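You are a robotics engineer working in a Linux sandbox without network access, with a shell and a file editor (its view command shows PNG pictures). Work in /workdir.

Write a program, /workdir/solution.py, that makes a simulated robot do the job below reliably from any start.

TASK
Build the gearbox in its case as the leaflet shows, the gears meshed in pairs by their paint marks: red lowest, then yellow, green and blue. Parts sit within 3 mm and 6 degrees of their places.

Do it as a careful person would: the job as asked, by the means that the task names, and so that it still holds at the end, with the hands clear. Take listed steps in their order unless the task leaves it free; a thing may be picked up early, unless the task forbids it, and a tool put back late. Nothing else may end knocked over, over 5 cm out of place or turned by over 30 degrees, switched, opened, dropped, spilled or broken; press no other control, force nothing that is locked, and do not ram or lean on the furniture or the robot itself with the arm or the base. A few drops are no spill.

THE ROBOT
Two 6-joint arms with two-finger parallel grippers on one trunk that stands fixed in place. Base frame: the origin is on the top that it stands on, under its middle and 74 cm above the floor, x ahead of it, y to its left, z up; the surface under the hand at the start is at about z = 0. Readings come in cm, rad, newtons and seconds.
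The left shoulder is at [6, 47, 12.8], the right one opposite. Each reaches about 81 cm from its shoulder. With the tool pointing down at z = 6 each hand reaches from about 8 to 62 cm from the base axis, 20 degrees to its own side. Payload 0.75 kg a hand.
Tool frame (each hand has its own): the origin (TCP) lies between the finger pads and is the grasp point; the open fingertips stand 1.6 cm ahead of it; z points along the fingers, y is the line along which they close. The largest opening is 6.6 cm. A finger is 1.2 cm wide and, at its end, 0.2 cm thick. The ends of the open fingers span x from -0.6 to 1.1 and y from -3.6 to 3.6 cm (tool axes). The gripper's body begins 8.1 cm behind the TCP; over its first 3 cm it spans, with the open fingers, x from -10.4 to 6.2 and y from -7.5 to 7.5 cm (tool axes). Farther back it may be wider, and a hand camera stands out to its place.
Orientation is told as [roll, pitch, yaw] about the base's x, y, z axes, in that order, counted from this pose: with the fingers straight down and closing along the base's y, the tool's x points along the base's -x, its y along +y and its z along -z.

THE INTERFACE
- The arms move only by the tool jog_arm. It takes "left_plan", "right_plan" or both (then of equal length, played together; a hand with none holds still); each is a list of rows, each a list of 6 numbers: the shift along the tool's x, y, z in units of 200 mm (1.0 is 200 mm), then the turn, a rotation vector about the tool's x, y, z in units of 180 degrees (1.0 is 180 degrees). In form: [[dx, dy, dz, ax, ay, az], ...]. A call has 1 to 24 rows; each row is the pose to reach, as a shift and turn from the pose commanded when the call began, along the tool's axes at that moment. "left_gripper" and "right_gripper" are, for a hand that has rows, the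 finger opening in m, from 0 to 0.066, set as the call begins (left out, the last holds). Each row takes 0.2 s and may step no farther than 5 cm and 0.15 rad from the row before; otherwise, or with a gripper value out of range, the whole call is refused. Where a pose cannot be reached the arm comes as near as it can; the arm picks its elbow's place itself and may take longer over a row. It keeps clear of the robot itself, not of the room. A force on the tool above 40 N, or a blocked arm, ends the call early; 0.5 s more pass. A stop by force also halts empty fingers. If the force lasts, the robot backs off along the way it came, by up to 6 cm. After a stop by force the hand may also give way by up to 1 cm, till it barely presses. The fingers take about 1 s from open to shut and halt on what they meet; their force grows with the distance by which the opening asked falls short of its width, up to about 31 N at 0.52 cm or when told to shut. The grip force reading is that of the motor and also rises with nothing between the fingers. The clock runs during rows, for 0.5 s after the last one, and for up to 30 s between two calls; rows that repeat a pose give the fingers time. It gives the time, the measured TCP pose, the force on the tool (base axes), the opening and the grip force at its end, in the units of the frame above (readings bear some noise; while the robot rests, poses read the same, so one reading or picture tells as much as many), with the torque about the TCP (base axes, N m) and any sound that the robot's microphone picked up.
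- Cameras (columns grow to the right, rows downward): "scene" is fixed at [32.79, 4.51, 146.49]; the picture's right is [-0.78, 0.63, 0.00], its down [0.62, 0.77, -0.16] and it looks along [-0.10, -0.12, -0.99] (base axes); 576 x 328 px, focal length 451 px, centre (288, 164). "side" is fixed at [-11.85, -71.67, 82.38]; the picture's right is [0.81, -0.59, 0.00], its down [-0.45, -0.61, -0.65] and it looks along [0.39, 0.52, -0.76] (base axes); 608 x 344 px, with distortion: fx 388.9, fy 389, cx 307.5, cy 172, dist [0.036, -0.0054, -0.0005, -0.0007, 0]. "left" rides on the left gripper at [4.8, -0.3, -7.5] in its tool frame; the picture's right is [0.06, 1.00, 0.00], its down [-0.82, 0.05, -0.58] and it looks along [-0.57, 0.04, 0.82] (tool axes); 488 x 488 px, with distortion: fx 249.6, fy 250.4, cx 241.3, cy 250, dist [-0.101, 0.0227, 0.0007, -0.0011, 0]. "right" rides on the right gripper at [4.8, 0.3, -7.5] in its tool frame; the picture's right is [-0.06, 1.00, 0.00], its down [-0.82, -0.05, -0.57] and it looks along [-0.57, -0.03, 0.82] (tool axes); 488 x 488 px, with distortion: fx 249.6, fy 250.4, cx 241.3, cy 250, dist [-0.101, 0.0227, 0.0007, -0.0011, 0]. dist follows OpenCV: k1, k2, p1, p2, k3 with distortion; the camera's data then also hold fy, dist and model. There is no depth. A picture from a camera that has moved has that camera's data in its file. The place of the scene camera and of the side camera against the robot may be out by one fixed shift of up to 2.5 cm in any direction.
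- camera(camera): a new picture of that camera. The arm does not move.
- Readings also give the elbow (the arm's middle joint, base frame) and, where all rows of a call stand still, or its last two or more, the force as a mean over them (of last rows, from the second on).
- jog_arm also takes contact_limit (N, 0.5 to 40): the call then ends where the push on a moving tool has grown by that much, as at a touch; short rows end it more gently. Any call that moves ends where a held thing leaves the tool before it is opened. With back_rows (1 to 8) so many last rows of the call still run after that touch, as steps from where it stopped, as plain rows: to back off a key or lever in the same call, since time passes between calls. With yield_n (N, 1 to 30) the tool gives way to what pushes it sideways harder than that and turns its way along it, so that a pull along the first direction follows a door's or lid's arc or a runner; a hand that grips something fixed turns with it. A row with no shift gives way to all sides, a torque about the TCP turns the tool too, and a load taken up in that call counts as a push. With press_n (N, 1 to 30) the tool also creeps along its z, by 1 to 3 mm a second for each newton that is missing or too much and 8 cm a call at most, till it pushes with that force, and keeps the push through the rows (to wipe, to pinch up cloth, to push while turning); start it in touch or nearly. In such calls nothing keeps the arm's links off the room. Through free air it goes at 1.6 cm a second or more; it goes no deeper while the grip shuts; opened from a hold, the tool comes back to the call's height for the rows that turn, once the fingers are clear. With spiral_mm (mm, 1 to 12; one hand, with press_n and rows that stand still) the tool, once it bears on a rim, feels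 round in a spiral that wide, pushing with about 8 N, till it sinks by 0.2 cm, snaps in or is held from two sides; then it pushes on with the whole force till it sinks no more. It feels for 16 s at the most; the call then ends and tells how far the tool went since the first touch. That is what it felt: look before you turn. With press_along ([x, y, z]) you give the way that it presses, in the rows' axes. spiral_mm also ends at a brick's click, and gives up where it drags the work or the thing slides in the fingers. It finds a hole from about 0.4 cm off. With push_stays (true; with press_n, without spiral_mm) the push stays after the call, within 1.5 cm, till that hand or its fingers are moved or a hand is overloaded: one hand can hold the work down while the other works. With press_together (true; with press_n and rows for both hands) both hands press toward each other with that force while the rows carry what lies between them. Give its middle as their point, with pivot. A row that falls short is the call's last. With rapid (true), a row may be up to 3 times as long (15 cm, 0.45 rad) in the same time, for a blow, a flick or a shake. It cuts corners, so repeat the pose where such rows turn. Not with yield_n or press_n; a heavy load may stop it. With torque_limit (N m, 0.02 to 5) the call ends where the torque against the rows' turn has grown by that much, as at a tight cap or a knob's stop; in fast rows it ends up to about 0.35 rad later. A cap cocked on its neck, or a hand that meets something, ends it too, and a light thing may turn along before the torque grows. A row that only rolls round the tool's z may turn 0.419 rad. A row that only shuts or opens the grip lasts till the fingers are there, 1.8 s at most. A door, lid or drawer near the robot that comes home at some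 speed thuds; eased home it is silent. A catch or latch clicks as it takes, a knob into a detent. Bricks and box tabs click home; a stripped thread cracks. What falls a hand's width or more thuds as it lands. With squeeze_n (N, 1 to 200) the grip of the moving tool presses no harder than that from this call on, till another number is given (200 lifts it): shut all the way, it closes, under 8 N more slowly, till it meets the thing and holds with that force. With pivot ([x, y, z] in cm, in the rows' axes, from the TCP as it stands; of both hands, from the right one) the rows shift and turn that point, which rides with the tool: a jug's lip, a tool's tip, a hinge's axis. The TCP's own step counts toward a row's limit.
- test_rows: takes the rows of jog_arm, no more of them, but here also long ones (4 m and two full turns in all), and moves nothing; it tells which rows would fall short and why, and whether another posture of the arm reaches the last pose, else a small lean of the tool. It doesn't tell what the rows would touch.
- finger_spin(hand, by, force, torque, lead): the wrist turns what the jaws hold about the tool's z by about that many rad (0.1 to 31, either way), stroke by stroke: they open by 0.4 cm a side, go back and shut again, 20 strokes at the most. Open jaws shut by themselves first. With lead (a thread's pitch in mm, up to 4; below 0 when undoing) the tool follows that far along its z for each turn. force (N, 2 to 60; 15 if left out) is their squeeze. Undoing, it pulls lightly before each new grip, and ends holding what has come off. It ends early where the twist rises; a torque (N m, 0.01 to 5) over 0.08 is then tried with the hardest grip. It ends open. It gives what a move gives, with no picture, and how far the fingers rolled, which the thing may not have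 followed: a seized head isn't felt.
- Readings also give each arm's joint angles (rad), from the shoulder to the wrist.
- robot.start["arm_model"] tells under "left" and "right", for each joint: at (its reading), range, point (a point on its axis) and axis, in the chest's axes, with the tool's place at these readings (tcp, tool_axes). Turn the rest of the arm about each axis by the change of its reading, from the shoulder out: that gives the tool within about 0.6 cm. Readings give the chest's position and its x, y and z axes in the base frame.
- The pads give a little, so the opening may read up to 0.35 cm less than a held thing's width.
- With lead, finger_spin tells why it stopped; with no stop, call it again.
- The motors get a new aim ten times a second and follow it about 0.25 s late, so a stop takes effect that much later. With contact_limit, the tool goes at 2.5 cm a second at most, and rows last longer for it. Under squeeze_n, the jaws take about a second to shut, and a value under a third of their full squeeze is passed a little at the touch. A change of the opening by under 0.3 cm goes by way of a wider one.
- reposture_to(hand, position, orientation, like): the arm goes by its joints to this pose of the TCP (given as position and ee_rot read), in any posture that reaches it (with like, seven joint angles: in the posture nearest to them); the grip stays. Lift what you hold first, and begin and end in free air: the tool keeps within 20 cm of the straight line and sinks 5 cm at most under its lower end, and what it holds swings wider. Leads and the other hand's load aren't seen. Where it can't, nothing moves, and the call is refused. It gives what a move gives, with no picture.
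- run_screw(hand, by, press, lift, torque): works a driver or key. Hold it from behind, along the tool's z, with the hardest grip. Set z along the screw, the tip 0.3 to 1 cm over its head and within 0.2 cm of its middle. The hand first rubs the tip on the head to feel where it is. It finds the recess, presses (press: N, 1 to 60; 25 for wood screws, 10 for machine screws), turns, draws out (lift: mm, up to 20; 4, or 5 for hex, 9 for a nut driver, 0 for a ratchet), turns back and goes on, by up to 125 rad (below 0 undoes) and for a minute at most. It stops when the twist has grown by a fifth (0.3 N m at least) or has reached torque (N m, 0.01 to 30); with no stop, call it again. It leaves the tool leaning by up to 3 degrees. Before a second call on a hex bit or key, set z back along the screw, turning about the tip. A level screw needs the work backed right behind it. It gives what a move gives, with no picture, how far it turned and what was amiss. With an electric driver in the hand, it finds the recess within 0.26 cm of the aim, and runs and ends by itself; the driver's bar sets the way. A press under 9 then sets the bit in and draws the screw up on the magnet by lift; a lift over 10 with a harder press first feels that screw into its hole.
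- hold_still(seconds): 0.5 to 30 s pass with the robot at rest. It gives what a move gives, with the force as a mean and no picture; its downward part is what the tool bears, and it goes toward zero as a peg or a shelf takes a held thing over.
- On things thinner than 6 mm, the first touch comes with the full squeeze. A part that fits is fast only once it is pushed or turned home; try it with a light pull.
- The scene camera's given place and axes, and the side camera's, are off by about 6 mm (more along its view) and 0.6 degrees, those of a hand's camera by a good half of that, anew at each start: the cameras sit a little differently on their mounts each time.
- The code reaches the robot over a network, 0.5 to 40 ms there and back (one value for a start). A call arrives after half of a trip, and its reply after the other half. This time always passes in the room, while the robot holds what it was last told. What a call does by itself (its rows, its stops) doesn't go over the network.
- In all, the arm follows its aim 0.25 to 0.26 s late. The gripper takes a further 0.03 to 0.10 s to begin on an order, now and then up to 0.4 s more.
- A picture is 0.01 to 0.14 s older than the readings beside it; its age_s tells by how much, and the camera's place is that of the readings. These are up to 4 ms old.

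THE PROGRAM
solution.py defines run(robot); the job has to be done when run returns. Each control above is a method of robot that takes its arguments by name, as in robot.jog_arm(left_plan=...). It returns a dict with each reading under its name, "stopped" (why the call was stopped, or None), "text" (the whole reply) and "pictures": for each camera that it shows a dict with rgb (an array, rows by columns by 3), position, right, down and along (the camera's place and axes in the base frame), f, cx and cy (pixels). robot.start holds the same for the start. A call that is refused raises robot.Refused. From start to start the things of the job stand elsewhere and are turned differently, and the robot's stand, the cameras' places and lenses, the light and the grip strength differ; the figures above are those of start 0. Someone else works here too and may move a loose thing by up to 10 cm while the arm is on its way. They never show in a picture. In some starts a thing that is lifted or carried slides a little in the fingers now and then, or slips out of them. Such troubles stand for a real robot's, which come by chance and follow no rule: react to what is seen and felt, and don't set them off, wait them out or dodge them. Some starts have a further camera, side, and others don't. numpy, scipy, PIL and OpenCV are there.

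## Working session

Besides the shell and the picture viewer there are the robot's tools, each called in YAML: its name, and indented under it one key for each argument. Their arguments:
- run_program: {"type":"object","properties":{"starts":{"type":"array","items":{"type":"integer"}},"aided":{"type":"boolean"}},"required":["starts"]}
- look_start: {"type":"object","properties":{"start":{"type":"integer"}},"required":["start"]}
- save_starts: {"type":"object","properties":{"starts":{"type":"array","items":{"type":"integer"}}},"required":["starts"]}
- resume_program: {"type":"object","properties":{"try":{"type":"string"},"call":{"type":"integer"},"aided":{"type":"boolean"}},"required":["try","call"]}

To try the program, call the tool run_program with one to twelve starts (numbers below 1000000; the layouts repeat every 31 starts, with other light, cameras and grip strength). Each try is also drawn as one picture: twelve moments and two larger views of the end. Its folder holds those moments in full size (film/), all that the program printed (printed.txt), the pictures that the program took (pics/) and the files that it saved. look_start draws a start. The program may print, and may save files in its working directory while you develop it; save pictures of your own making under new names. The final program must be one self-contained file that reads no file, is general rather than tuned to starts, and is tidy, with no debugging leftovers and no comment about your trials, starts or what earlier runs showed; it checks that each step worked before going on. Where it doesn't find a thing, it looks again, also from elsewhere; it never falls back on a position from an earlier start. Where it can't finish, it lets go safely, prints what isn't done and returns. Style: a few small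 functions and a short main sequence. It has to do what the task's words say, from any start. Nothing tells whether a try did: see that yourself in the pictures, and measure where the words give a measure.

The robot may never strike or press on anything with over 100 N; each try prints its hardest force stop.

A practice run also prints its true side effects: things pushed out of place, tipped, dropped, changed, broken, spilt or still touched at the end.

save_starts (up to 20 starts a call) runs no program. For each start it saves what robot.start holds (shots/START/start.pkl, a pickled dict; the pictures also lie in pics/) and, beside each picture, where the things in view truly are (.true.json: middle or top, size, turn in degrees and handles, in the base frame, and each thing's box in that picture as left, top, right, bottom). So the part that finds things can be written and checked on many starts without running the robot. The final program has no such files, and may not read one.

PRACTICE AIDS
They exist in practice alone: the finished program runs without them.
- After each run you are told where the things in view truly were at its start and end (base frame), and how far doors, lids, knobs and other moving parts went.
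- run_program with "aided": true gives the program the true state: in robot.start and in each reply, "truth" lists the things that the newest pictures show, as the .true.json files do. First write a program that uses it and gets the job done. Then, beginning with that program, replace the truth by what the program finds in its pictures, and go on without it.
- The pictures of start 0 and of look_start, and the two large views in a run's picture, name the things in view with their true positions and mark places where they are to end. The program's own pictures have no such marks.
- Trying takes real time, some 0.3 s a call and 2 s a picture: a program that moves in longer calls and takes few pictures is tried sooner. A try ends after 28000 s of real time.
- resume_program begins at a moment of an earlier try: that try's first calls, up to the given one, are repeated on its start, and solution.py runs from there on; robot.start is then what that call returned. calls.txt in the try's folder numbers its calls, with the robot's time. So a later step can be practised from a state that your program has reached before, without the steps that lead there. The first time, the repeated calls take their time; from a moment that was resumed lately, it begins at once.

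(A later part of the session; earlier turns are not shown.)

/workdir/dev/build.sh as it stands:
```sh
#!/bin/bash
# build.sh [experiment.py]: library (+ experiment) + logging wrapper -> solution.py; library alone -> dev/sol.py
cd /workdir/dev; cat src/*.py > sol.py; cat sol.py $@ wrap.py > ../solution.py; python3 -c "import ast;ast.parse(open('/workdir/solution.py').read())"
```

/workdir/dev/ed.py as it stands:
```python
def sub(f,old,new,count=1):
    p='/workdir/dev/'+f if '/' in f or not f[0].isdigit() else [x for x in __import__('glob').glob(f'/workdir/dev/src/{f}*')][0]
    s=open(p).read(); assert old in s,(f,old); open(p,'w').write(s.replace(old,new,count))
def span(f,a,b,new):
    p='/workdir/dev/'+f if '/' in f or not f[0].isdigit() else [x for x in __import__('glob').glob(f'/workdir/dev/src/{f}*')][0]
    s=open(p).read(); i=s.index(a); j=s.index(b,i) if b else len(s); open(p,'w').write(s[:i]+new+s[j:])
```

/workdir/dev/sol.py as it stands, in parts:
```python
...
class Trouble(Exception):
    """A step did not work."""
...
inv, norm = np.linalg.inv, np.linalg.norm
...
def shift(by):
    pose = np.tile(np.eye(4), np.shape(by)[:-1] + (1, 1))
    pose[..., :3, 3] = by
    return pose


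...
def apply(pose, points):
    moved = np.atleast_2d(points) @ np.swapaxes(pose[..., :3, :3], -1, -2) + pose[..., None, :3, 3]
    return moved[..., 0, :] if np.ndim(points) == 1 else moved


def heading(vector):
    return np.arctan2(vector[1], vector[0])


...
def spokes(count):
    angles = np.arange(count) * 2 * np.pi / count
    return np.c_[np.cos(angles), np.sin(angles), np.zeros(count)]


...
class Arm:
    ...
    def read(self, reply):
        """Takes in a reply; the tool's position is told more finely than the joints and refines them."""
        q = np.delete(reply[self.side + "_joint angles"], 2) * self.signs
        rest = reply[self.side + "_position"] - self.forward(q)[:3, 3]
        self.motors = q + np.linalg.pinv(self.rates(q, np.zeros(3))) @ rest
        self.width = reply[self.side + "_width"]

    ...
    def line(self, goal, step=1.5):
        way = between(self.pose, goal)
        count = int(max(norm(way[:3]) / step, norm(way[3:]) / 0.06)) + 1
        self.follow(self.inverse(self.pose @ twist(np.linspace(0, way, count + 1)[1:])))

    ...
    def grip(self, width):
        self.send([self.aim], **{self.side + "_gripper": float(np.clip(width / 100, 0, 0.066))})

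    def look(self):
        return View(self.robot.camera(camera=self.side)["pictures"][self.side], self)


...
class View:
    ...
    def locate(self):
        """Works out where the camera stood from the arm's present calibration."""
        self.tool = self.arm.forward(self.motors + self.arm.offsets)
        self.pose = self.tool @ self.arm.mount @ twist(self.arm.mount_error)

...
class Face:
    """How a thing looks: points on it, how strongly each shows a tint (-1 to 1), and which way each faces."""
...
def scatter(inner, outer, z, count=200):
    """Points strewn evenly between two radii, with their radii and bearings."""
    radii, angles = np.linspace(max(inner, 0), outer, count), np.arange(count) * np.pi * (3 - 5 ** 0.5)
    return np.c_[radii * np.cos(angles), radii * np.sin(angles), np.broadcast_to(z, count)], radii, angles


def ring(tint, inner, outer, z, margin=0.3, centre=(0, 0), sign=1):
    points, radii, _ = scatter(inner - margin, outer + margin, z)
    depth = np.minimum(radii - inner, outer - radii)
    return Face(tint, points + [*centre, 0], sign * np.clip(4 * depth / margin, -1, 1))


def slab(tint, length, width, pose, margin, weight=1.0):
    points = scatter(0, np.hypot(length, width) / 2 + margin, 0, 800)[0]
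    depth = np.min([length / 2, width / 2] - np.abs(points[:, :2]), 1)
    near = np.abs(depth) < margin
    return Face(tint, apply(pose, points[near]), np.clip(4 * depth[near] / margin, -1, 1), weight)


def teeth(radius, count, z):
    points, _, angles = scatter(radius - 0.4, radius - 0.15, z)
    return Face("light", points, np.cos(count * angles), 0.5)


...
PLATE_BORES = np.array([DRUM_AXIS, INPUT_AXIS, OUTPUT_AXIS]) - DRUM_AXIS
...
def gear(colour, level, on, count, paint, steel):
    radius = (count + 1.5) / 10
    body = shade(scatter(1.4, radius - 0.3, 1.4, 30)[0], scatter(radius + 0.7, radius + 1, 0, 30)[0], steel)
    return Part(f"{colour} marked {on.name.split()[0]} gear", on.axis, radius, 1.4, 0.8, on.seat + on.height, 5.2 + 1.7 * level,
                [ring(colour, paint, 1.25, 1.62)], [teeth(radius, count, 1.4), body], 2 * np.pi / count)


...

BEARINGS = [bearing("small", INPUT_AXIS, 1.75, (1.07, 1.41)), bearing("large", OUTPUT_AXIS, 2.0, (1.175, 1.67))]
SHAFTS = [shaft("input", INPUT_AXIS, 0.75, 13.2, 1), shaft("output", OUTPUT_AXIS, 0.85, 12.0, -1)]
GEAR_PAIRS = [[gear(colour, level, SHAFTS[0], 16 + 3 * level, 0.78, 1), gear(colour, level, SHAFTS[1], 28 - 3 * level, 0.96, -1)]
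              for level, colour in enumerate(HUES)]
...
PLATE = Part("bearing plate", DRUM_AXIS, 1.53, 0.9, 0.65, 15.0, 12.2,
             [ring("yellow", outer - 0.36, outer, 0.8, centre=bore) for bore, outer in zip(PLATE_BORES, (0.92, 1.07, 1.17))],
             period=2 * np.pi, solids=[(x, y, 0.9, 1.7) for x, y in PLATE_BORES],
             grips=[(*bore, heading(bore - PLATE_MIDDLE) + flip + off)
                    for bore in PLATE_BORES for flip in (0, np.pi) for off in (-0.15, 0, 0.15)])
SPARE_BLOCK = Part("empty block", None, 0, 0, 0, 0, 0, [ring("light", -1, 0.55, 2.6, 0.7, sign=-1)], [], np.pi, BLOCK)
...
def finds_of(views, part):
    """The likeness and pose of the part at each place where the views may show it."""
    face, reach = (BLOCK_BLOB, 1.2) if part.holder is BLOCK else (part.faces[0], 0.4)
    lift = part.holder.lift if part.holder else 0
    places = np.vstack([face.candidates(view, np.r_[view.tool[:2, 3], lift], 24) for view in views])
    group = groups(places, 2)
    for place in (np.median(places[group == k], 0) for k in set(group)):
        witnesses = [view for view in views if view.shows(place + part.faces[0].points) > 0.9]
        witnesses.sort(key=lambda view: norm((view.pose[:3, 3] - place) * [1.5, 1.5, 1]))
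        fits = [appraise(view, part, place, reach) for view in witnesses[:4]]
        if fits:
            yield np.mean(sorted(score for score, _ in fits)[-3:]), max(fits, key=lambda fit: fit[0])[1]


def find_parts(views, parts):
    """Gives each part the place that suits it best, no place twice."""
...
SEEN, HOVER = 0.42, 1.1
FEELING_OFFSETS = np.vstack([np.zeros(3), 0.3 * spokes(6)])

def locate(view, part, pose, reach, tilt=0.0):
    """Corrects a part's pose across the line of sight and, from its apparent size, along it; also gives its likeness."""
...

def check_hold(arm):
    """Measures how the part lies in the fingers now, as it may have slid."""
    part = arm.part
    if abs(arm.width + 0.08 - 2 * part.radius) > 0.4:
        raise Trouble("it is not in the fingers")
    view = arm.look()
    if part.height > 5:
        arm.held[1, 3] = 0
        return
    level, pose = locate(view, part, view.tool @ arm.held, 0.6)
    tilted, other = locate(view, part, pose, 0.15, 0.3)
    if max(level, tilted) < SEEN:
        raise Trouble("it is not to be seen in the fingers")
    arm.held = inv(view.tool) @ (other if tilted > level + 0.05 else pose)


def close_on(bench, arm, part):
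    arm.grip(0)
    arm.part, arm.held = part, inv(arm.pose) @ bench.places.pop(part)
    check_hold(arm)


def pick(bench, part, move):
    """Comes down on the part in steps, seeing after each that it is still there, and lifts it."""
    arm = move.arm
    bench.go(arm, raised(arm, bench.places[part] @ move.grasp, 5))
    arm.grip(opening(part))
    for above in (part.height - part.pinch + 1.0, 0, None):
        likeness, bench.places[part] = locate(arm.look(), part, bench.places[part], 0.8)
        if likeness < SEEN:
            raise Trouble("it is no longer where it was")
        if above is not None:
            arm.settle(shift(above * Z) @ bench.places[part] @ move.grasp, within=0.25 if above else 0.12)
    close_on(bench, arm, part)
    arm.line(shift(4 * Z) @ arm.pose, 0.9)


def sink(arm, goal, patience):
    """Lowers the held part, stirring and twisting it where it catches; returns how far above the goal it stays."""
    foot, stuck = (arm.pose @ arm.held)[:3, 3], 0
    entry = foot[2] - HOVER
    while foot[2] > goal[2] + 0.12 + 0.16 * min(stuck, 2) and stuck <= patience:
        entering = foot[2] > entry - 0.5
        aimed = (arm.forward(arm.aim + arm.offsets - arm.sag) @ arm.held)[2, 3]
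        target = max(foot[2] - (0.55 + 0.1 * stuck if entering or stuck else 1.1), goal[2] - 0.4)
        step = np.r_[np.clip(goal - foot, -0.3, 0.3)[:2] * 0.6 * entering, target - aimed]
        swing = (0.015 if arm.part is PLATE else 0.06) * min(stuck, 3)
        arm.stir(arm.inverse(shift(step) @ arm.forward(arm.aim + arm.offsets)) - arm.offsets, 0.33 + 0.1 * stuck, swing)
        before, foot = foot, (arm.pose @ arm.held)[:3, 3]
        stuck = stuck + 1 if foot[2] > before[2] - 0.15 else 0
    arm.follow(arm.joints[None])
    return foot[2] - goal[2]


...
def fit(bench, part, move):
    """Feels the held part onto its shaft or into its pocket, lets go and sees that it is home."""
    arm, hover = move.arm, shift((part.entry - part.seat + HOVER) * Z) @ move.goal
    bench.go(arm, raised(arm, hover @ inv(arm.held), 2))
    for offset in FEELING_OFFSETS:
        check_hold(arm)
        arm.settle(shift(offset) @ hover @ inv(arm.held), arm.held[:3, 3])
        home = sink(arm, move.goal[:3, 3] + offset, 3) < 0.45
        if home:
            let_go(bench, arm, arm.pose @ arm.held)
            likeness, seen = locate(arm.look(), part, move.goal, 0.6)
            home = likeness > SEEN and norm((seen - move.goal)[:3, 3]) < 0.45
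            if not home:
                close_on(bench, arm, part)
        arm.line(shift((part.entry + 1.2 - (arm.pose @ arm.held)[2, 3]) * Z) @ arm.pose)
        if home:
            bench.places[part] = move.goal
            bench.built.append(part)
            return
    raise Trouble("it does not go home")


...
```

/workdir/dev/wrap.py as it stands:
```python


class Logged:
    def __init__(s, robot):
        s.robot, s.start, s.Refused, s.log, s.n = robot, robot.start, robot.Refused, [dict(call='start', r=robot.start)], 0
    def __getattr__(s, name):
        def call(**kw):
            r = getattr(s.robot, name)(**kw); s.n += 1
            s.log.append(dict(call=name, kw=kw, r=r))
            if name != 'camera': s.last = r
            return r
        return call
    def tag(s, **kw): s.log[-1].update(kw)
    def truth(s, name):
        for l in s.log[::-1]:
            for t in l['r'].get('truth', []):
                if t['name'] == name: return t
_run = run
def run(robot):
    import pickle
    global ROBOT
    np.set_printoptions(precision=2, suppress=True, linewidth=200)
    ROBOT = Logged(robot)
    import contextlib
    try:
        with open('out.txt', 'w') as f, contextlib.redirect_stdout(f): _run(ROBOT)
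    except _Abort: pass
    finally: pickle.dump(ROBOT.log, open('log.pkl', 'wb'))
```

```bash
cd /workdir/dev; python3 - <<'E'
from ed import *
sub('45','''def slab(''','''def bore(tint, radius, z):
    """The inner edge of a coloured ring."""
    points, radii, _ = scatter(radius - 0.28, radius + 0.28, z)
    return Face(tint, points, np.clip(13 * (radii - radius), -1, 1))


def slab(''')
sub('50','''[ring(colour, paint, 1.25, 1.62)], [teeth(radius, count, 1.4), body], 2 * np.pi / count)''','''[bore(colour, paint, 1.7)], [ring(colour, paint, 1.25, 1.66), teeth(radius, count, 1.5), body],
                2 * np.pi / count)''')
sub('50','16 + 3 * level, 0.78, 1','16 + 3 * level, 0.895, 1')
sub('50','(1.07, 1.41)','(1.08, 1.43)')
sub('50','else (part.faces[0], 0.4)','else ([*part.traits, *part.faces][0], 0.4)')
sub('50','for bore, outer in zip(PLATE_BORES','for hole, outer in zip(PLATE_BORES'); sub('50','centre=bore)','centre=hole)')
sub('50','(*bore, heading(bore - PLATE','(*hole, heading(hole - PLATE'); sub('50','for bore in PLATE_BORES for flip','for hole in PLATE_BORES for flip')
sub('80','np.vstack([np.zeros(3), 0.3 * spokes(6)])','np.vstack([np.zeros((2, 3)), 0.25 * spokes(4)])')
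span('80','def check_hold','def pick','''def measure(view, part, pose):
    """Locates a part that may have pivoted between the fingers."""
    level, pose = locate(view, part, pose, 0.6)
    tilted, other = locate(view, part, pose, 0.15, 0.3)
    return (tilted, other) if tilted > level + 0.01 else (level, pose)


def check_hold(arm):
    """Measures how the part lies in the fingers now, as it may have slid."""
    part = arm.part
    if abs(arm.width + 0.08 - 2 * part.radius) > 0.4:
        raise Trouble("it is not in the fingers")
    view = arm.look()
    if part.height > 5:
        arm.held[1, 3] = 0
        return
    likeness, pose = measure(view, part, view.tool @ arm.held)
    if likeness < SEEN:
        raise Trouble("it is not to be seen in the fingers")
    arm.held = inv(view.tool) @ pose


def sits_home(view, part, goal):
    likeness, seen = measure(view, part, goal)
    mark = part.faces[0].points.mean(0)
    sight = apply(goal, mark) - view.pose[:3, 3]
    aside = norm(np.cross(apply(seen, mark) - apply(goal, mark), sight)) / norm(sight)
    cocked = part in BEARINGS and norm(seen[:2, 2]) > 0.06
    return likeness > SEEN and aside < 0.4 and not cocked


def close_on(bench, arm, part):
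    arm.grip(0)
    arm.part, arm.held = part, inv(arm.pose) @ bench.places.pop(part)


''')
sub('80','''    close_on(bench, arm, part)
    arm.line(shift(4''','''    close_on(bench, arm, part)
    check_hold(arm)
    arm.line(shift(4''')
sub('80','goal[2] + 0.12 + 0.16 * min(stuck, 2)','goal[2] + 0.08 + 0.1 * stuck')
span('80','            likeness, seen = locate(arm.look(), part, move.goal','            if not home','''            home = sits_home(arm.look(), part, move.goal)
''')
sub('spy.py',">= 4",">= 3")
E
./build.sh spy.py; cat cache.py; ls; ls /tmp/w | head -5
```

```text
from offcal import *; import os
def cached(run):
    """Calibrated views of a run (calibration cached)."""
    f=f'/tmp/w/cal_{run}.pkl'
    if not os.path.exists(f):
        L,arms,views,case,ms=cal(run); pickle.dump(([(a.offsets,a.mount_error) for a in arms],case),open(f,'wb'))
    L,arms,views=load(run); c,case=pickle.load(open(f,'rb'))
    for a,(o,m) in zip(arms,c): a.offsets,a.mount_error=o,m
    for v in views: v.locate()
    for a in arms: a.white=S.white_of([v for v in views if v.arm is a and v.tag=='case'],case)
    T={t['name']:t for v in views[::-1] for t in v.truth or []}
    return L,arms,views,case,T
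RUNS=[f'013_start{n}' for n in (0,2,5,8,12,14,16,20,23,26,29,30)]+[f'014_start{n}' for n in (31,32,34,38,39,45,47,50,52,57,59,61)]
build.sh
cache.py
cal_005.pkl
calls.py
cases.pkl
chk1.py
chk2.py
chk3.py
common.py
cover.py
d1.py
d2.py
det.py
dry.py
ed.py
errfit.py
evalfind.py
fake.py
feas.py
jf2.py
jf3.py
jfit.py
kin.py
lay.py
lib0.py
lib1.py
meas.py
mont.py
offcal.py
sfm.py
sfm_005.pkl
show.py
sol.py
spy.py
src
t.py
t2.py
tagged.py
views.py
wrap.py
x1.py
x2.py
x3.py
x4.py
x5.py
x6.py
x_base.py
x_cal.py
x_fit.py
x_survey.py
cal_013_start0.pkl
cal_013_start12.pkl
cal_013_start14.pkl
cal_013_start16.pkl
cal_013_start2.pkl
```

```bash
cd /workdir/dev; cat evalfind.py; time python3 evalfind.py 2>&1 | cut -c1-220 | tail -30
```

```text
from cache import *; import time
from sol import *
ab=lambda n:''.join(w[0] for w in n.replace('marked ','').split())
for r in (sys.argv[2:] or RUNS[:12])[int(sys.argv[1])::2]:
    L,arms,views,case,T=cached(r); t=time.time(); sv=[v for v in views if v.tag=='survey'][:28]
    P=find_parts(sv,PARTS+[SPARE_BLOCK]); sc,po=find_parts.debug; a,b=linear_sum_assignment(-sc); tot=sc[a,b].sum(); out=''
    for i,j in zip(a,b):
        part=(PARTS+[SPARE_BLOCK])[i]; s2=sc.copy(); s2[i,j]=0; margin=tot-s2[linear_sum_assignment(-s2)].sum()
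        if part not in P: out+=f' {ab(part.name)} MISSING'; continue
        c=apply(P[part],[-2.9,-0.85,0]) if part is PLATE else P[part][:3,3]
        e=norm(c[:2]-T[part.name]['centre'][:2]) if part.name in T else 0
        y=np.degrees(wrap(heading(P[part][:,0])-np.radians(T[part.name]['yaw']),np.pi)) if part in WASHERS else 0
        if e>1.8 or margin<0.12 or sc[i,j]<0.2 or abs(y)>10: out+=f' [{ab(part.name)} s{sc[i,j]+.3:.2f} m{margin:.2f} e{e:.1f} y{y:.0f}]'
    s,lf=find_leaflet(views[:44],case); l=inv(case)@lf
    pickle.dump(({p.name:q for p,q in P.items()},lf),open(f'/tmp/w/found_{r}.pkl','wb'))
    print(r,round(time.time()-t),f'leaf {s:.2f}',l[:2,3].round(1),round(heading(l[:,0]),2),out)
Traceback (most recent call last):
  File "/workdir/dev/evalfind.py", line 4, in <module>
    for r in (sys.argv[2:] or RUNS[:12])[int(sys.argv[1])::2]:
                                             ~~~~~~~~^^^
IndexError: list index out of range
real	0m0.574s
user	0m0.698s
sys	0m0.049s
```

```bash
cd /workdir/dev; python3 - <<'E'
from ed import *
sub('evalfind.py','from sol import *','''exec(open('sol.py').read().replace("    return {parts[pair[0]]","    find_parts.debug=scores,poses\\n    return {parts[pair[0]]"))''')
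sub('evalfind.py','RUNS[:12]','RUNS')
E
time (python3 evalfind.py 0 > /tmp/e0 2>&1 & python3 evalfind.py 1 > /tmp/e1 2>&1; wait); cat /tmp/e0 /tmp/e1 | cut -c1-250
```

```text
013_start0 30 leaf 0.57 [16.7  6.6] 0.06  [ssw s0.83 m0.12 e0.2 y1] [lsw s0.80 m0.12 e0.3 y1]
013_start5 28 leaf 0.60 [17.8  3.5] -0.1  [sd s0.42 m0.02 e30.1 y0]
013_start12 28 leaf 0.58 [17.7 11.2] -0.03 
013_start16 28 leaf 0.63 [18.6  1.6] -0.0  [ssw s0.79 m0.12 e0.6 y-0] [lsw s0.75 m0.12 e0.7 y-0]
013_start23 24 leaf 0.61 [18.4  0.2] -0.03  [ssw s0.86 m0.12 e0.7 y-0] [lsw s0.81 m0.12 e0.6 y-1]
013_start29 25 leaf 0.57 [19.4 -1.1] 0.0 
014_start31 25 leaf 0.56 [16.6  5.9] 0.09  [gig s0.84 m0.12 e0.3 y0] [gog s0.68 m0.12 e0.6 y0] [ssw s0.83 m0.12 e0.3 y1] [lsw s0.80 m0.12 e0.1 y1]
014_start34 25 leaf 0.59 [19.6 13.5] 0.02  [bp s0.32 m0.02 e0.7 y0]
014_start39 22 leaf 0.53 [16.4  2.9] 0.04 
014_start47 24 leaf 0.55 [18.5  1.7] -0.01  [ssw s0.79 m0.12 e0.5 y-0] [lsw s0.77 m0.12 e0.6 y-1]
014_start52 26 leaf 0.58 [18.6 -4.3] -0.02 
014_start59 28 leaf 0.57 [19.2  0.3] 0.02  [is s0.69 m0.11 e0.3 y0]
013_start2 27 leaf 0.47 [19.5 -5. ] 0.0 
013_start8 27 leaf 0.58 [16.4  2.8] 0.03 
013_start14 30 leaf 0.59 [18.3 -3.7] 0.02  [gig s0.76 m0.11 e0.4 y0] [gog s0.70 m0.11 e0.5 y0]
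013_start20 29 leaf 0.59 [17.3 -0.8] -0.1  [gig s0.80 m0.11 e0.4 y0] [gog s0.62 m0.11 e0.2 y0]
013_start26 24 leaf 0.55 [ 15.9 -10.5] 0.17 
013_start30 27 leaf 0.60 [18.5 -0.3] 0.02 
014_start32 24 leaf 0.60 [17.9  3.7] -0.06 
014_start38 26 leaf 0.55 [19.3  0.3] 0.0 
014_start45 23 leaf 0.60 [18.4 -4. ] 0.03  [is s0.65 m0.11 e0.5 y0]
014_start50 27 leaf 0.61 [19.  -0.6] -0.0 
014_start57 24 leaf 0.54 [ 15.9 -10.4] 0.17 
014_start61 29 leaf 0.55 [18.5 -0.3] 0.01 
real	5m23.974s
user	10m15.412s
sys	0m19.599s
```

run_program:
  starts: [31,32,33,34,35,37,38,39,45,47,50,61]
  aided: true

```text
start 31: the program ran to its end; ended at 735 s after 485 calls; force stops 0; side effects: none; picture: runs/019_start31/film.png
truly, at the start (base frame, cm): small ball bearing middle [20.1, 4.8, 0.6], turned 76.0 degrees; input shaft middle [40.7, 5.2, 7.0], turned -89.0 degrees; red marked input gear middle [19.2, -3.1, 0.9], turned -32.0 degrees; yellow marked input gear middle [18.2, 16.2, 0.9], turned -136.0 degrees; green marked input gear middle [25.7, 21.5, 0.9], turned 75.0 degrees; blue marked input gear middle [7.8, 21.5, 0.9], turned -61.0 degrees; small shaft washer middle [26.4, 32.8, 1.5], turned -92.0 degrees; large ball bearing middle [20.3, -54.0, 0.6], turned 87.0 degrees; output shaft middle [33.0, -28.9, 6.4], turned -89.0 degrees; red marked output gear middle [16.0, -34.8, 0.9], turned 20.0 degrees; yellow marked output gear middle [28.4, -39.9, 0.9], turned 45.0 degrees; green marked output gear middle [14.1, -23.5, 0.9], turned 168.0 degrees; blue marked output gear middle [24.2, -21.2, 0.9], turned 103.0 degrees; large shaft washer middle [42.3, -52.6, 1.5], turned -99.0 degrees; selector drum middle [32.7, 9.6, 5.1], turned 167.0 degrees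; bearing plate middle [46.3, -38.0, 0.5], turned 122.0 degrees
truly, at the end (base frame, cm): small ball bearing middle [32.0, -7.8, 4.7], turned 60.0 degrees; input shaft middle [32.0, -7.7, 8.4], turned -106.0 degrees; red marked input gear middle [32.0, -7.7, 6.1], turned -55.0 degrees; yellow marked input gear middle [18.2, 16.2, 0.9], turned -136.0 degrees; green marked input gear middle [25.7, 21.5, 0.9], turned 75.0 degrees; blue marked input gear middle [7.8, 21.5, 0.9], turned -61.0 degrees; small shaft washer middle [26.4, 32.8, 1.5], turned -92.0 degrees; large ball bearing middle [32.0, -12.2, 4.7], turned -163.0 degrees; output shaft middle [28.7, -10.5, 6.3], turned -24.0 degrees; red marked output gear middle [36.7, -13.7, 4.2], turned -83.0 degrees; yellow marked output gear middle [28.4, -39.9, 0.9], turned 45.0 degrees; green marked output gear middle [14.1, -23.5, 0.9], turned 168.0 degrees; blue marked output gear middle [24.2, -21.2, 0.9], turned 103.0 degrees; large shaft washer middle [42.3, -52.6, 1.5], turned -99.0 degrees; selector drum middle [32.7, 9.6, 5.1], turned 167.0 degrees; bearing plate middle [46.3, -38.0, 0.5], turned 122.0 degrees

start 32: the program ran to its end; ended at 1168 s after 710 calls; force stops 0; side effects: none; picture: runs/019_start32/film.png
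truly, at the start (base frame, cm): small ball bearing middle [30.7, 28.1, 0.6], turned -133.0 degrees; input shaft middle [46.7, 26.8, 7.0], turned -99.0 degrees; red marked input gear middle [21.8, 10.3, 0.9], turned -119.0 degrees; yellow marked input gear middle [12.5, 27.6, 0.9], turned -95.0 degrees; green marked input gear middle [38.9, 34.0, 0.9], turned -79.0 degrees; blue marked input gear middle [28.0, 35.2, 0.9], turned 171.0 degrees; small shaft washer middle [28.0, 46.3, 1.5], turned -97.0 degrees; large ball bearing middle [54.3, -35.4, 0.6], turned -167.0 degrees; output shaft middle [49.1, -18.9, 6.4], turned -88.0 degrees; red marked output gear middle [27.0, -28.1, 0.9], turned -165.0 degrees; yellow marked output gear middle [39.7, -26.2, 0.9], turned 67.0 degrees; green marked output gear middle [20.7, -4.2, 0.9], turned 16.0 degrees; blue marked output gear middle [43.1, -10.6, 0.9], turned -54.0 degrees; large shaft washer middle [28.7, -36.9, 1.5], turned -60.0 degrees; selector drum middle [21.4, 3.5, 5.1], turned 124.0 degrees; bearing plate middle [46.5, -46.7, 0.5], turned 1.0 degrees
truly, at the end (base frame, cm): small ball bearing middle [37.0, 7.2, 4.7], turned -144.0 degrees; input shaft middle [37.0, 7.2, 8.4], turned -157.0 degrees; red marked input gear middle [37.0, 7.2, 6.1], turned -116.0 degrees; yellow marked input gear middle [37.0, 7.2, 7.8], turned -75.0 degrees; green marked input gear middle [36.9, 7.2, 9.5], turned -160.0 degrees; blue marked input gear middle [36.9, 7.2, 11.2], turned 142.0 degrees; small shaft washer middle [36.9, 7.2, 12.1], turned -162.0 degrees; large ball bearing middle [37.0, 2.8, 4.7], turned -120.0 degrees; output shaft middle [37.0, 2.8, 7.8], turned -58.0 degrees; red marked output gear middle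 [37.0, 2.8, 6.1], turned -160.0 degrees; yellow marked output gear middle [37.0, 2.8, 7.8], turned 101.0 degrees; green marked output gear middle [37.0, 2.8, 9.5], turned 7.0 degrees; blue marked output gear middle [37.0, 2.8, 11.2], turned -90.0 degrees; large shaft washer middle [37.0, 2.8, 12.1], turned -171.0 degrees; selector drum middle [42.6, 5.8, 8.2], turned 154.0 degrees; bearing plate middle [39.7, 5.0, 12.6], turned -90.0 degrees

start 33: the program ran to its end; ended at 693 s after 444 calls; force stops 0; side effects: none; picture: runs/019_start33/film.png
truly, at the start (base frame, cm): small ball bearing middle [29.1, 54.8, 0.6], turned 49.0 degrees; input shaft middle [41.9, 18.8, 7.0], turned -98.0 degrees; red marked input gear middle [23.3, 16.5, 0.9], turned 27.0 degrees; yellow marked input gear middle [20.2, 25.4, 0.9], turned 103.0 degrees; green marked input gear middle [32.7, 27.2, 0.9], turned -70.0 degrees; blue marked input gear middle [14.0, 33.2, 0.9], turned -53.0 degrees; small shaft washer middle [28.3, 41.9, 1.5], turned -102.0 degrees; large ball bearing middle [34.3, -42.9, 0.6], turned -152.0 degrees; output shaft middle [45.9, -8.9, 6.4], turned -90.0 degrees; red marked output gear middle [10.4, -6.4, 0.9], turned -5.0 degrees; yellow marked output gear middle [26.5, -22.1, 0.9], turned -79.0 degrees; green marked output gear middle [21.2, -13.4, 0.9], turned 112.0 degrees; blue marked output gear middle [33.0, -9.6, 0.9], turned -26.0 degrees; large shaft washer middle [34.0, -31.3, 1.5], turned -61.0 degrees; selector drum middle [27.7, 34.6, 5.1], turned 125.0 degrees; bearing plate middle [15.4, -30.0, 0.5], turned -165.0 degrees
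truly, at the end (base frame, cm): small ball bearing middle [32.0, 7.2, 4.7], turned -26.0 degrees; input shaft middle [32.3, 2.5, 8.4], turned -119.0 degrees; red marked input gear middle [23.3, 16.5, 0.9], turned 27.0 degrees; yellow marked input gear middle [20.2, 25.4, 0.9], turned 103.0 degrees; green marked input gear middle [32.7, 27.2, 0.9], turned -70.0 degrees; blue marked input gear middle [14.0, 33.2, 0.9], turned -53.0 degrees; small shaft washer middle [28.3, 41.9, 1.5], turned -102.0 degrees; large ball bearing middle [32.0, 2.8, 4.7], turned -92.0 degrees; output shaft middle [36.7, -0.4, 4.1], turned -49.0 degrees; red marked output gear middle [10.4, -6.4, 0.9], turned -5.0 degrees; yellow marked output gear middle [26.5, -22.1, 0.9], turned -79.0 degrees; green marked output gear middle [21.2, -13.4, 0.9], turned 112.0 degrees; blue marked output gear middle [33.0, -9.6, 0.9], turned -26.0 degrees; large shaft washer middle [34.0, -31.3, 1.5], turned -61.0 degrees; selector drum middle [27.7, 34.6, 5.1], turned 125.0 degrees; bearing plate middle [15.4, -30.0, 0.5], turned -165.0 degrees

start 34: the program ran to its end; ended at 990 s after 655 calls; force stops 0; side effects: none; picture: runs/019_start34/film.png
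truly, at the start (base frame, cm): small ball bearing middle [25.3, 11.9, 0.6], turned 147.0 degrees; input shaft middle [52.2, 21.1, 7.0], turned -79.0 degrees; red marked input gear middle [39.6, 27.4, 0.9], turned -135.0 degrees; yellow marked input gear middle [15.9, 14.4, 0.9], turned -110.0 degrees; green marked input gear middle [29.2, 34.6, 0.9], turned 1.0 degrees; blue marked input gear middle [22.0, 36.1, 0.9], turned -75.0 degrees; small shaft washer middle [38.1, 36.4, 1.5], turned -104.0 degrees; large ball bearing middle [45.1, -18.2, 0.6], turned 18.0 degrees; output shaft middle [54.7, -10.2, 6.4], turned -87.0 degrees; red marked output gear middle [17.2, -25.0, 0.9], turned 51.0 degrees; yellow marked output gear middle [33.6, -22.9, 0.9], turned -59.0 degrees; green marked output gear middle [22.5, -2.6, 0.9], turned -140.0 degrees; blue marked output gear middle [37.3, -10.8, 0.9], turned -22.0 degrees; large shaft washer middle [42.1, -25.8, 1.5], turned -90.0 degrees; selector drum middle [65.5, 49.6, 5.1], turned -77.0 degrees; bearing plate middle [68.8, -22.9, 0.5], turned 111.0 degrees
truly, at the end (base frame, cm): small ball bearing middle [42.0, 12.2, 4.7], turned 165.0 degrees; input shaft middle [41.9, 12.3, 8.4], turned -131.0 degrees; red marked input gear middle [42.0, 12.3, 6.1], turned -154.0 degrees; yellow marked input gear middle [41.9, 12.3, 7.8], turned -102.0 degrees; green marked input gear middle [41.9, 12.3, 9.5], turned -61.0 degrees; blue marked input gear middle [22.0, 36.1, 0.9], turned -75.0 degrees; small shaft washer middle [38.1, 36.4, 1.5], turned -104.0 degrees; large ball bearing middle [42.0, 7.8, 4.7], turned 20.0 degrees; output shaft middle [41.9, 7.9, 7.8], turned -64.0 degrees; red marked output gear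 middle [42.0, 7.9, 6.1], turned -98.0 degrees; yellow marked output gear middle [41.9, 7.9, 7.8], turned -137.0 degrees; green marked output gear middle [41.9, 7.9, 9.5], turned -159.0 degrees; blue marked output gear middle [41.9, 7.9, 11.2], turned -44.0 degrees; large shaft washer middle [42.1, -25.8, 1.5], turned -90.0 degrees; selector drum middle [65.5, 49.6, 5.1], turned -77.0 degrees; bearing plate middle [68.8, -22.9, 0.5], turned 111.0 degrees

start 35: the program ran to its end; ended at 681 s after 446 calls; force stops 0; side effects: none; picture: runs/019_start35/film.png
truly, at the start (base frame, cm): small ball bearing middle [26.1, 36.6, 0.6], turned -21.0 degrees; input shaft middle [40.9, 11.7, 7.0], turned -97.0 degrees; red marked input gear middle [22.5, 16.5, 0.9], turned 30.0 degrees; yellow marked input gear middle [12.3, 13.2, 0.9], turned 9.0 degrees; green marked input gear middle [27.2, 24.6, 0.9], turned 85.0 degrees; blue marked input gear middle [3.2, 25.8, 0.9], turned 107.0 degrees; small shaft washer middle [34.3, 26.7, 1.5], turned -86.0 degrees; large ball bearing middle [0.7, -16.7, 0.6], turned -107.0 degrees; output shaft middle [43.3, -20.1, 6.4], turned -91.0 degrees; red marked output gear middle [21.9, -33.3, 0.9], turned 163.0 degrees; yellow marked output gear middle [34.1, -31.6, 0.9], turned -57.0 degrees; green marked output gear middle [19.7, -13.1, 0.9], turned -15.0 degrees; blue marked output gear middle [34.1, -20.3, 0.9], turned -132.0 degrees; large shaft washer middle [23.8, -47.1, 1.5], turned -54.0 degrees; selector drum middle [53.5, 28.9, 5.1], turned -124.0 degrees; bearing plate middle [43.3, -44.4, 0.5], turned -13.0 degrees
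truly, at the end (base frame, cm): small ball bearing middle [32.0, -2.8, 4.7], turned -52.0 degrees; input shaft middle [32.8, 17.8, 6.6], turned -171.0 degrees; red marked input gear middle [22.5, 16.5, 0.9], turned 30.0 degrees; yellow marked input gear middle [12.3, 13.2, 0.9], turned 9.0 degrees; green marked input gear middle [27.2, 24.6, 0.9], turned 85.0 degrees; blue marked input gear middle [3.2, 25.8, 0.9], turned 107.0 degrees; small shaft washer middle [34.3, 26.7, 1.5], turned -86.0 degrees; large ball bearing middle [32.0, -7.2, 4.7], turned -143.0 degrees; output shaft middle [32.0, -7.2, 7.8], turned -67.0 degrees; red marked output gear middle [21.9, -33.3, 0.9], turned 163.0 degrees; yellow marked output gear middle [34.1, -31.6, 0.9], turned -57.0 degrees; green marked output gear middle [19.7, -13.1, 0.9], turned -15.0 degrees; blue marked output gear middle [34.1, -20.3, 0.9], turned -132.0 degrees; large shaft washer middle [23.8, -47.1, 1.5], turned -54.0 degrees; selector drum middle [53.5, 28.9, 5.1], turned -124.0 degrees; bearing plate middle [43.3, -44.4, 0.5], turned -13.0 degrees

start 37: the program ran to its end; ended at 645 s after 429 calls; force stops 0; side effects: none; picture: runs/019_start37/film.png
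truly, at the start (base frame, cm): small ball bearing middle [25.1, 17.8, 0.6], turned 142.0 degrees; input shaft middle [47.9, 23.7, 7.0], turned -106.0 degrees; red marked input gear middle [37.0, 19.7, 0.9], turned -99.0 degrees; yellow marked input gear middle [29.5, 24.8, 0.9], turned -61.0 degrees; green marked input gear middle [34.3, 36.9, 0.9], turned 150.0 degrees; blue marked input gear middle [12.5, 32.8, 0.9], turned 91.0 degrees; small shaft washer middle [26.7, 32.2, 1.5], turned -103.0 degrees; large ball bearing middle [45.3, -28.3, 0.6], turned -145.0 degrees; output shaft middle [44.2, -16.3, 6.4], turned -102.0 degrees; red marked output gear middle [13.7, -16.3, 0.9], turned 112.0 degrees; yellow marked output gear middle [35.2, -23.5, 0.9], turned -126.0 degrees; green marked output gear middle [26.8, -0.8, 0.9], turned 157.0 degrees; blue marked output gear middle [32.4, -9.8, 0.9], turned 79.0 degrees; large shaft washer middle [36.9, -35.8, 1.5], turned -87.0 degrees; selector drum middle [60.9, 32.7, 5.1], turned 111.0 degrees; bearing plate middle [11.8, -31.6, 0.5], turned 18.0 degrees
truly, at the end (base frame, cm): small ball bearing middle [37.0, 7.2, 4.7], turned 132.0 degrees; input shaft middle [19.2, 14.0, 6.6], turned 165.0 degrees; red marked input gear middle [37.0, 19.7, 0.9], turned -99.0 degrees; yellow marked input gear middle [29.5, 24.8, 0.9], turned -61.0 degrees; green marked input gear middle [34.3, 36.9, 0.9], turned 150.0 degrees; blue marked input gear middle [12.5, 32.8, 0.9], turned 91.0 degrees; small shaft washer middle [26.7, 32.2, 1.5], turned -103.0 degrees; large ball bearing middle [37.0, 2.8, 4.7], turned -105.0 degrees; output shaft middle [37.0, 2.8, 7.8], turned -86.0 degrees; red marked output gear middle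 [13.7, -16.3, 0.9], turned 112.0 degrees; yellow marked output gear middle [35.2, -23.5, 0.9], turned -126.0 degrees; green marked output gear middle [26.8, -0.8, 0.9], turned 157.0 degrees; blue marked output gear middle [32.4, -9.8, 0.9], turned 79.0 degrees; large shaft washer middle [36.9, -35.8, 1.5], turned -87.0 degrees; selector drum middle [60.9, 32.7, 5.1], turned 111.0 degrees; bearing plate middle [11.8, -31.6, 0.5], turned 18.0 degrees

start 38: the program ran to its end; ended at 1064 s after 689 calls; force stops 0; side effects: none; picture: runs/019_start38/film.png
truly, at the start (base frame, cm): small ball bearing middle [17.7, 11.6, 0.6], turned -25.0 degrees; input shaft middle [45.9, 17.6, 7.0], turned -81.0 degrees; red marked input gear middle [24.5, 10.7, 0.9], turned -50.0 degrees; yellow marked input gear middle [32.1, 27.6, 0.9], turned -69.0 degrees; green marked input gear middle [43.1, 28.7, 0.9], turned -2.0 degrees; blue marked input gear middle [22.2, 35.6, 0.9], turned -171.0 degrees; small shaft washer middle [32.3, 41.0, 1.5], turned -71.0 degrees; large ball bearing middle [56.3, -28.3, 0.6], turned 170.0 degrees; output shaft middle [51.0, -18.2, 6.4], turned -87.0 degrees; red marked output gear middle [17.0, -14.8, 0.9], turned 132.0 degrees; yellow marked output gear middle [25.5, -26.7, 0.9], turned 138.0 degrees; green marked output gear middle [25.3, -2.8, 0.9], turned 128.0 degrees; blue marked output gear middle [40.0, -17.3, 0.9], turned 132.0 degrees; large shaft washer middle [33.3, -30.2, 1.5], turned -88.0 degrees; selector drum middle [11.2, 34.7, 5.1], turned -155.0 degrees; bearing plate middle [35.2, -47.3, 0.5], turned 87.0 degrees
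truly, at the end (base frame, cm): small ball bearing middle [37.0, 7.2, 4.7], turned -7.0 degrees; input shaft middle [37.0, 7.2, 8.4], turned -116.0 degrees; red marked input gear middle [37.0, 7.2, 6.1], turned -122.0 degrees; yellow marked input gear middle [37.0, 7.2, 7.8], turned -95.0 degrees; green marked input gear middle [37.0, 7.2, 9.5], turned 6.0 degrees; blue marked input gear middle [37.0, 7.2, 11.2], turned 136.0 degrees; small shaft washer middle [37.0, 7.2, 12.1], turned -161.0 degrees; large ball bearing middle [37.0, 2.8, 4.7], turned -141.0 degrees; output shaft middle [37.0, 2.8, 7.8], turned -62.0 degrees; red marked output gear middle [37.0, 2.8, 6.1], turned 127.0 degrees; yellow marked output gear middle [37.0, 2.8, 7.8], turned 73.0 degrees; green marked output gear middle [37.0, 2.8, 9.5], turned -177.0 degrees; blue marked output gear middle [37.0, 2.8, 11.2], turned 163.0 degrees; large shaft washer middle [37.0, 2.8, 12.1], turned -162.0 degrees; selector drum middle [42.6, 5.8, 8.2], turned -34.0 degrees; bearing plate middle [39.7, 4.9, 12.6], turned -90.0 degrees

start 39: the program ran to its end; ended at 593 s after 397 calls; force stops 0; side effects: none; picture: runs/019_start39/film.png
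truly, at the start (base frame, cm): small ball bearing middle [21.4, 43.8, 0.6], turned 94.0 degrees; input shaft middle [50.9, 11.5, 7.0], turned -87.0 degrees; red marked input gear middle [39.2, 20.3, 0.9], turned -34.0 degrees; yellow marked input gear middle [34.2, 10.2, 0.9], turned 62.0 degrees; green marked input gear middle [35.1, 31.1, 0.9], turned 86.0 degrees; blue marked input gear middle [24.6, 30.0, 0.9], turned 147.0 degrees; small shaft washer middle [45.7, 40.3, 1.5], turned -90.0 degrees; large ball bearing middle [48.5, -47.3, 0.6], turned -146.0 degrees; output shaft middle [51.7, -12.8, 6.4], turned -109.0 degrees; red marked output gear middle [22.1, -34.6, 0.9], turned 88.0 degrees; yellow marked output gear middle [46.5, -25.2, 0.9], turned -55.0 degrees; green marked output gear middle [14.4, -11.2, 0.9], turned -32.0 degrees; blue marked output gear middle [37.9, -15.9, 0.9], turned 87.0 degrees; large shaft washer middle [30.3, -31.9, 1.5], turned -78.0 degrees; selector drum middle [16.5, 7.8, 5.1], turned -124.0 degrees; bearing plate middle [58.7, -26.3, 0.5], turned 22.0 degrees
truly, at the end (base frame, cm): small ball bearing middle [42.0, 2.2, 4.7], turned -176.0 degrees; input shaft middle [50.9, 11.5, 7.0], turned -87.0 degrees; red marked input gear middle [39.2, 20.3, 0.9], turned -34.0 degrees; yellow marked input gear middle [34.2, 10.2, 0.9], turned 62.0 degrees; green marked input gear middle [35.1, 31.1, 0.9], turned 86.0 degrees; blue marked input gear middle [24.6, 30.0, 0.9], turned 147.0 degrees; small shaft washer middle [45.7, 40.3, 1.5], turned -90.0 degrees; large ball bearing middle [42.0, -2.2, 4.7], turned -88.0 degrees; output shaft middle [24.6, -7.1, 6.0], turned -143.0 degrees; red marked output gear middle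 [22.1, -34.6, 0.9], turned 88.0 degrees; yellow marked output gear middle [46.5, -25.2, 0.9], turned -55.0 degrees; green marked output gear middle [14.4, -11.2, 0.9], turned -32.0 degrees; blue marked output gear middle [37.9, -15.9, 0.9], turned 87.0 degrees; large shaft washer middle [30.3, -31.9, 1.5], turned -78.0 degrees; selector drum middle [16.5, 7.8, 5.1], turned -124.0 degrees; bearing plate middle [58.7, -26.3, 0.5], turned 22.0 degrees

start 45: the program ran to its end; ended at 271 s after 170 calls; force stops 2, the hardest at 47 N; side effects: none; picture: runs/019_start45/film.png
truly, at the start (base frame, cm): small ball bearing middle [57.9, 25.5, 0.6], turned -37.0 degrees; input shaft middle [49.3, 1.5, 7.0], turned -99.0 degrees; red marked input gear middle [35.2, 4.4, 0.9], turned -67.0 degrees; yellow marked input gear middle [26.5, -1.0, 0.9], turned -126.0 degrees; green marked input gear middle [37.8, 17.7, 0.9], turned 46.0 degrees; blue marked input gear middle [23.7, 16.3, 0.9], turned -68.0 degrees; small shaft washer middle [40.3, 26.3, 1.5], turned -88.0 degrees; large ball bearing middle [26.8, -56.1, 0.6], turned -45.0 degrees; output shaft middle [50.7, -32.2, 6.4], turned -97.0 degrees; red marked output gear middle [14.6, -29.0, 0.9], turned 104.0 degrees; yellow marked output gear middle [30.9, -33.8, 0.9], turned 73.0 degrees; green marked output gear middle [20.1, -15.7, 0.9], turned -49.0 degrees; blue marked output gear middle [38.8, -25.5, 0.9], turned -79.0 degrees; large shaft washer middle [37.7, -49.3, 1.5], turned -91.0 degrees; selector drum middle [36.3, 36.9, 5.1], turned -14.0 degrees; bearing plate middle [52.9, -45.2, 0.5], turned -179.0 degrees
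truly, at the end (base frame, cm): small ball bearing middle [36.9, -7.7, 5.0], turned -3.0 degrees; input shaft middle [49.3, 1.5, 7.0], turned -99.0 degrees; yellow marked input gear middle [26.5, -1.0, 0.9], turned -126.0 degrees; green marked input gear middle [37.8, 17.7, 0.9], turned 46.0 degrees; blue marked input gear middle [23.7, 16.3, 0.9], turned -68.0 degrees; small shaft washer middle [40.3, 26.3, 1.5], turned -88.0 degrees; large ball bearing middle [26.8, -56.1, 0.6], turned -45.0 degrees; output shaft middle [50.7, -32.2, 6.4], turned -97.0 degrees; red marked output gear middle [14.6, -29.0, 0.9], turned 104.0 degrees; yellow marked output gear middle [30.9, -33.8, 0.9], turned 73.0 degrees; green marked output gear middle [20.1, -15.7, 0.9], turned -49.0 degrees; blue marked output gear middle [38.8, -25.5, 0.9], turned -79.0 degrees; large shaft washer middle [37.7, -49.3, 1.5], turned -91.0 degrees; selector drum middle [36.3, 36.9, 5.1], turned -14.0 degrees; bearing plate middle [52.9, -45.2, 0.5], turned -179.0 degrees; shaft block middle [49.3, 1.5, 1.5], turned -99.0 degrees

start 47: the program ran to its end; ended at 1181 s after 784 calls; force stops 0; side effects: none; picture: runs/019_start47/film.png
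truly, at the start (base frame, cm): small ball bearing middle [34.7, 28.0, 0.6], turned -174.0 degrees; input shaft middle [51.3, 12.3, 7.0], turned -79.0 degrees; red marked input gear middle [31.5, 12.9, 0.9], turned -100.0 degrees; yellow marked input gear middle [17.1, 11.3, 0.9], turned -48.0 degrees; green marked input gear middle [36.8, 21.0, 0.9], turned 82.0 degrees; blue marked input gear middle [21.2, 27.0, 0.9], turned 59.0 degrees; small shaft washer middle [48.2, 42.2, 1.5], turned -93.0 degrees; large ball bearing middle [35.0, -36.4, 0.6], turned -49.0 degrees; output shaft middle [53.8, -19.9, 6.4], turned -68.0 degrees; red marked output gear middle [15.9, -20.1, 0.9], turned -58.0 degrees; yellow marked output gear middle [42.0, -27.7, 0.9], turned -145.0 degrees; green marked output gear middle [25.2, -12.2, 0.9], turned 99.0 degrees; blue marked output gear middle [42.4, -18.9, 0.9], turned 30.0 degrees; large shaft washer middle [48.0, -41.7, 1.5], turned -77.0 degrees; selector drum middle [66.7, 27.5, 5.1], turned 59.0 degrees; bearing plate middle [59.4, -34.2, 0.5], turned 104.0 degrees
truly, at the end (base frame, cm): small ball bearing middle [42.0, 2.2, 4.7], turned 165.0 degrees; input shaft middle [42.0, 2.2, 8.4], turned -99.0 degrees; red marked input gear middle [42.0, 2.2, 6.1], turned -104.0 degrees; yellow marked input gear middle [42.0, 2.3, 7.8], turned 33.0 degrees; green marked input gear middle [41.9, 2.3, 9.5], turned 58.0 degrees; blue marked input gear middle [41.9, 2.3, 11.2], turned 178.0 degrees; small shaft washer middle [41.9, 2.2, 12.1], turned -155.0 degrees; large ball bearing middle [42.0, -2.2, 4.7], turned -13.0 degrees; output shaft middle [42.0, -2.2, 7.8], turned -55.0 degrees; red marked output gear middle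 [42.0, -2.2, 6.1], turned -75.0 degrees; yellow marked output gear middle [42.0, -2.2, 7.8], turned -112.0 degrees; green marked output gear middle [42.0, -2.2, 9.5], turned 98.0 degrees; blue marked output gear middle [42.0, -2.2, 11.2], turned 54.0 degrees; large shaft washer middle [42.0, -2.2, 12.1], turned -10.0 degrees; selector drum middle [24.1, 10.8, 1.9], turned -44.0 degrees; bearing plate middle [59.4, -34.2, 0.5], turned 104.0 degrees

start 50: the program ran to its end; ended at 1122 s after 684 calls; force stops 0; side effects: none; picture: runs/019_start50/film.png
truly, at the start (base frame, cm): small ball bearing middle [12.6, 15.7, 0.6], turned 20.0 degrees; input shaft middle [40.0, 21.8, 7.0], turned -127.0 degrees; red marked input gear middle [39.5, 11.7, 0.9], turned -84.0 degrees; yellow marked input gear middle [19.3, 3.4, 0.9], turned 3.0 degrees; green marked input gear middle [23.6, 24.7, 0.9], turned 120.0 degrees; blue marked input gear middle [14.8, 29.2, 0.9], turned 38.0 degrees; small shaft washer middle [31.5, 37.1, 1.5], turned -126.0 degrees; large ball bearing middle [35.7, -29.7, 0.6], turned -176.0 degrees; output shaft middle [39.0, -18.8, 6.4], turned -108.0 degrees; red marked output gear middle [12.0, -28.6, 0.9], turned 150.0 degrees; yellow marked output gear middle [55.1, -31.7, 0.9], turned -105.0 degrees; green marked output gear middle [22.4, -21.7, 0.9], turned -107.0 degrees; blue marked output gear middle [44.5, -30.8, 0.9], turned 114.0 degrees; large shaft washer middle [27.6, -39.9, 1.5], turned -79.0 degrees; selector drum middle [53.5, 31.7, 5.1], turned 66.0 degrees; bearing plate middle [15.5, -9.0, 0.5], turned 18.0 degrees
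truly, at the end (base frame, cm): small ball bearing middle [32.0, 2.2, 4.7], turned 38.0 degrees; input shaft middle [32.0, 2.2, 8.4], turned -171.0 degrees; yellow marked input gear middle [32.0, 2.2, 7.8], turned -71.0 degrees; green marked input gear middle [32.0, 2.2, 9.5], turned 77.0 degrees; blue marked input gear middle [32.0, 2.2, 11.2], turned 44.0 degrees; small shaft washer middle [32.0, 2.2, 12.1], turned -168.0 degrees; large ball bearing middle [32.0, -2.2, 4.7], turned -139.0 degrees; output shaft middle [32.0, -2.2, 7.8], turned -94.0 degrees; red marked output gear middle [32.0, -2.2, 6.1], turned 145.0 degrees; yellow marked output gear middle [32.0, -2.2, 7.8], turned -59.0 degrees; green marked output gear middle [32.0, -2.2, 9.5], turned -99.0 degrees; blue marked output gear middle [32.0, -2.3, 11.2], turned 172.0 degrees; large shaft washer middle [32.0, -2.2, 12.1], turned -17.0 degrees; selector drum middle [37.6, 0.8, 8.2], turned 68.0 degrees; bearing plate middle [34.7, 0.0, 12.6], turned -89.0 degrees; washer rest middle [27.6, -39.9, 0.7], turned -79.0 degrees

start 61: the program crashed; ended at 771 s after 473 calls; force stops 3, the hardest at 46 N; side effects: gb output shaft is still touched; picture: runs/019_start61/film.png
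truly, at the start (base frame, cm): small ball bearing middle [19.1, 42.2, 0.6], turned -60.0 degrees; input shaft middle [36.5, 15.4, 7.0], turned -87.0 degrees; red marked input gear middle [18.4, 10.4, 0.9], turned 140.0 degrees; yellow marked input gear middle [15.4, 3.3, 0.9], turned -46.0 degrees; green marked input gear middle [20.3, 22.5, 0.9], turned 111.0 degrees; blue marked input gear middle [11.8, 26.2, 0.9], turned 34.0 degrees; small shaft washer middle [30.4, 43.5, 1.5], turned -114.0 degrees; large ball bearing middle [8.9, -11.6, 0.6], turned 34.0 degrees; output shaft middle [40.3, -18.1, 6.4], turned -99.0 degrees; red marked output gear middle [11.0, -34.4, 0.9], turned 126.0 degrees; yellow marked output gear middle [33.2, -30.4, 0.9], turned 164.0 degrees; green marked output gear middle [0.8, -15.7, 0.9], turned 90.0 degrees; blue marked output gear middle [21.2, -18.7, 0.9], turned 38.0 degrees; large shaft washer middle [32.5, -41.5, 1.5], turned -116.0 degrees; selector drum middle [28.5, 20.7, 5.1], turned -94.0 degrees; bearing plate middle [54.3, -36.5, 0.5], turned -44.0 degrees
truly, at the end (base frame, cm): small ball bearing middle [27.0, 2.2, 4.7], turned -170.0 degrees; input shaft middle [27.0, 2.2, 8.4], turned -117.0 degrees; red marked input gear middle [27.0, 2.2, 6.1], turned -2.0 degrees; yellow marked input gear middle [15.4, 3.3, 0.9], turned -46.0 degrees; green marked input gear middle [20.3, 22.5, 0.9], turned 111.0 degrees; blue marked input gear middle [11.8, 26.2, 0.9], turned 34.0 degrees; small shaft washer middle [30.4, 43.5, 1.5], turned -114.0 degrees; large ball bearing middle [27.0, -2.2, 4.7], turned 30.0 degrees; output shaft middle [26.9, -2.3, 7.9], turned -79.0 degrees; red marked output gear middle [27.0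, -2.3, 6.1], turned -31.0 degrees; yellow marked output gear middle [33.2, -30.4, 0.9], turned 164.0 degrees; green marked output gear middle [0.8, -15.7, 0.9], turned 90.0 degrees; blue marked output gear middle [21.2, -18.7, 0.9], turned 38.0 degrees; large shaft washer middle [32.5, -41.5, 1.5], turned -116.0 degrees; selector drum middle [28.5, 20.7, 5.1], turned -94.0 degrees; bearing plate middle [54.3, -36.5, 0.5], turned -44.0 degrees
Traceback (most recent call last):
  File "solution.py", line 1192, in run
    with open('out.txt', 'w') as f, contextlib.redirect_stdout(f): _run(ROBOT)
                                                                   ~~~~^^^^^^^
  File "solution.py", line 1122, in run
    bench.park(arm)
    ~~~~~~~~~~^^^^^
  File "solution.py", line 847, in park
    travel(arm, rest, self.obstacles())
    ~~~~~~^^^^^^^^^^^^^^^^^^^^^^^^^^^^^
  File "solution.py", line 792, in travel
    arm.follow(best[1])
    ~~~~~~~~~~^^^^^^^^^
  File "solution.py", line 189, in follow
    self.send(path - self.offsets + self.sag)
    ~~~~~~~~~^^^^^^^^^^^^^^^^^^^^^^^^^^^^^^^^
  File "solution.py", line 186, in send
    raise Trouble(f"the {self.side} arm was stopped ({stopped})")
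<run_path>.Trouble: the right arm was stopped (stopped in row 4 (right hand): the force on the tool passed its limit at 46 N (the readings are from after the stop); the commanded pose is now the measured one)
```

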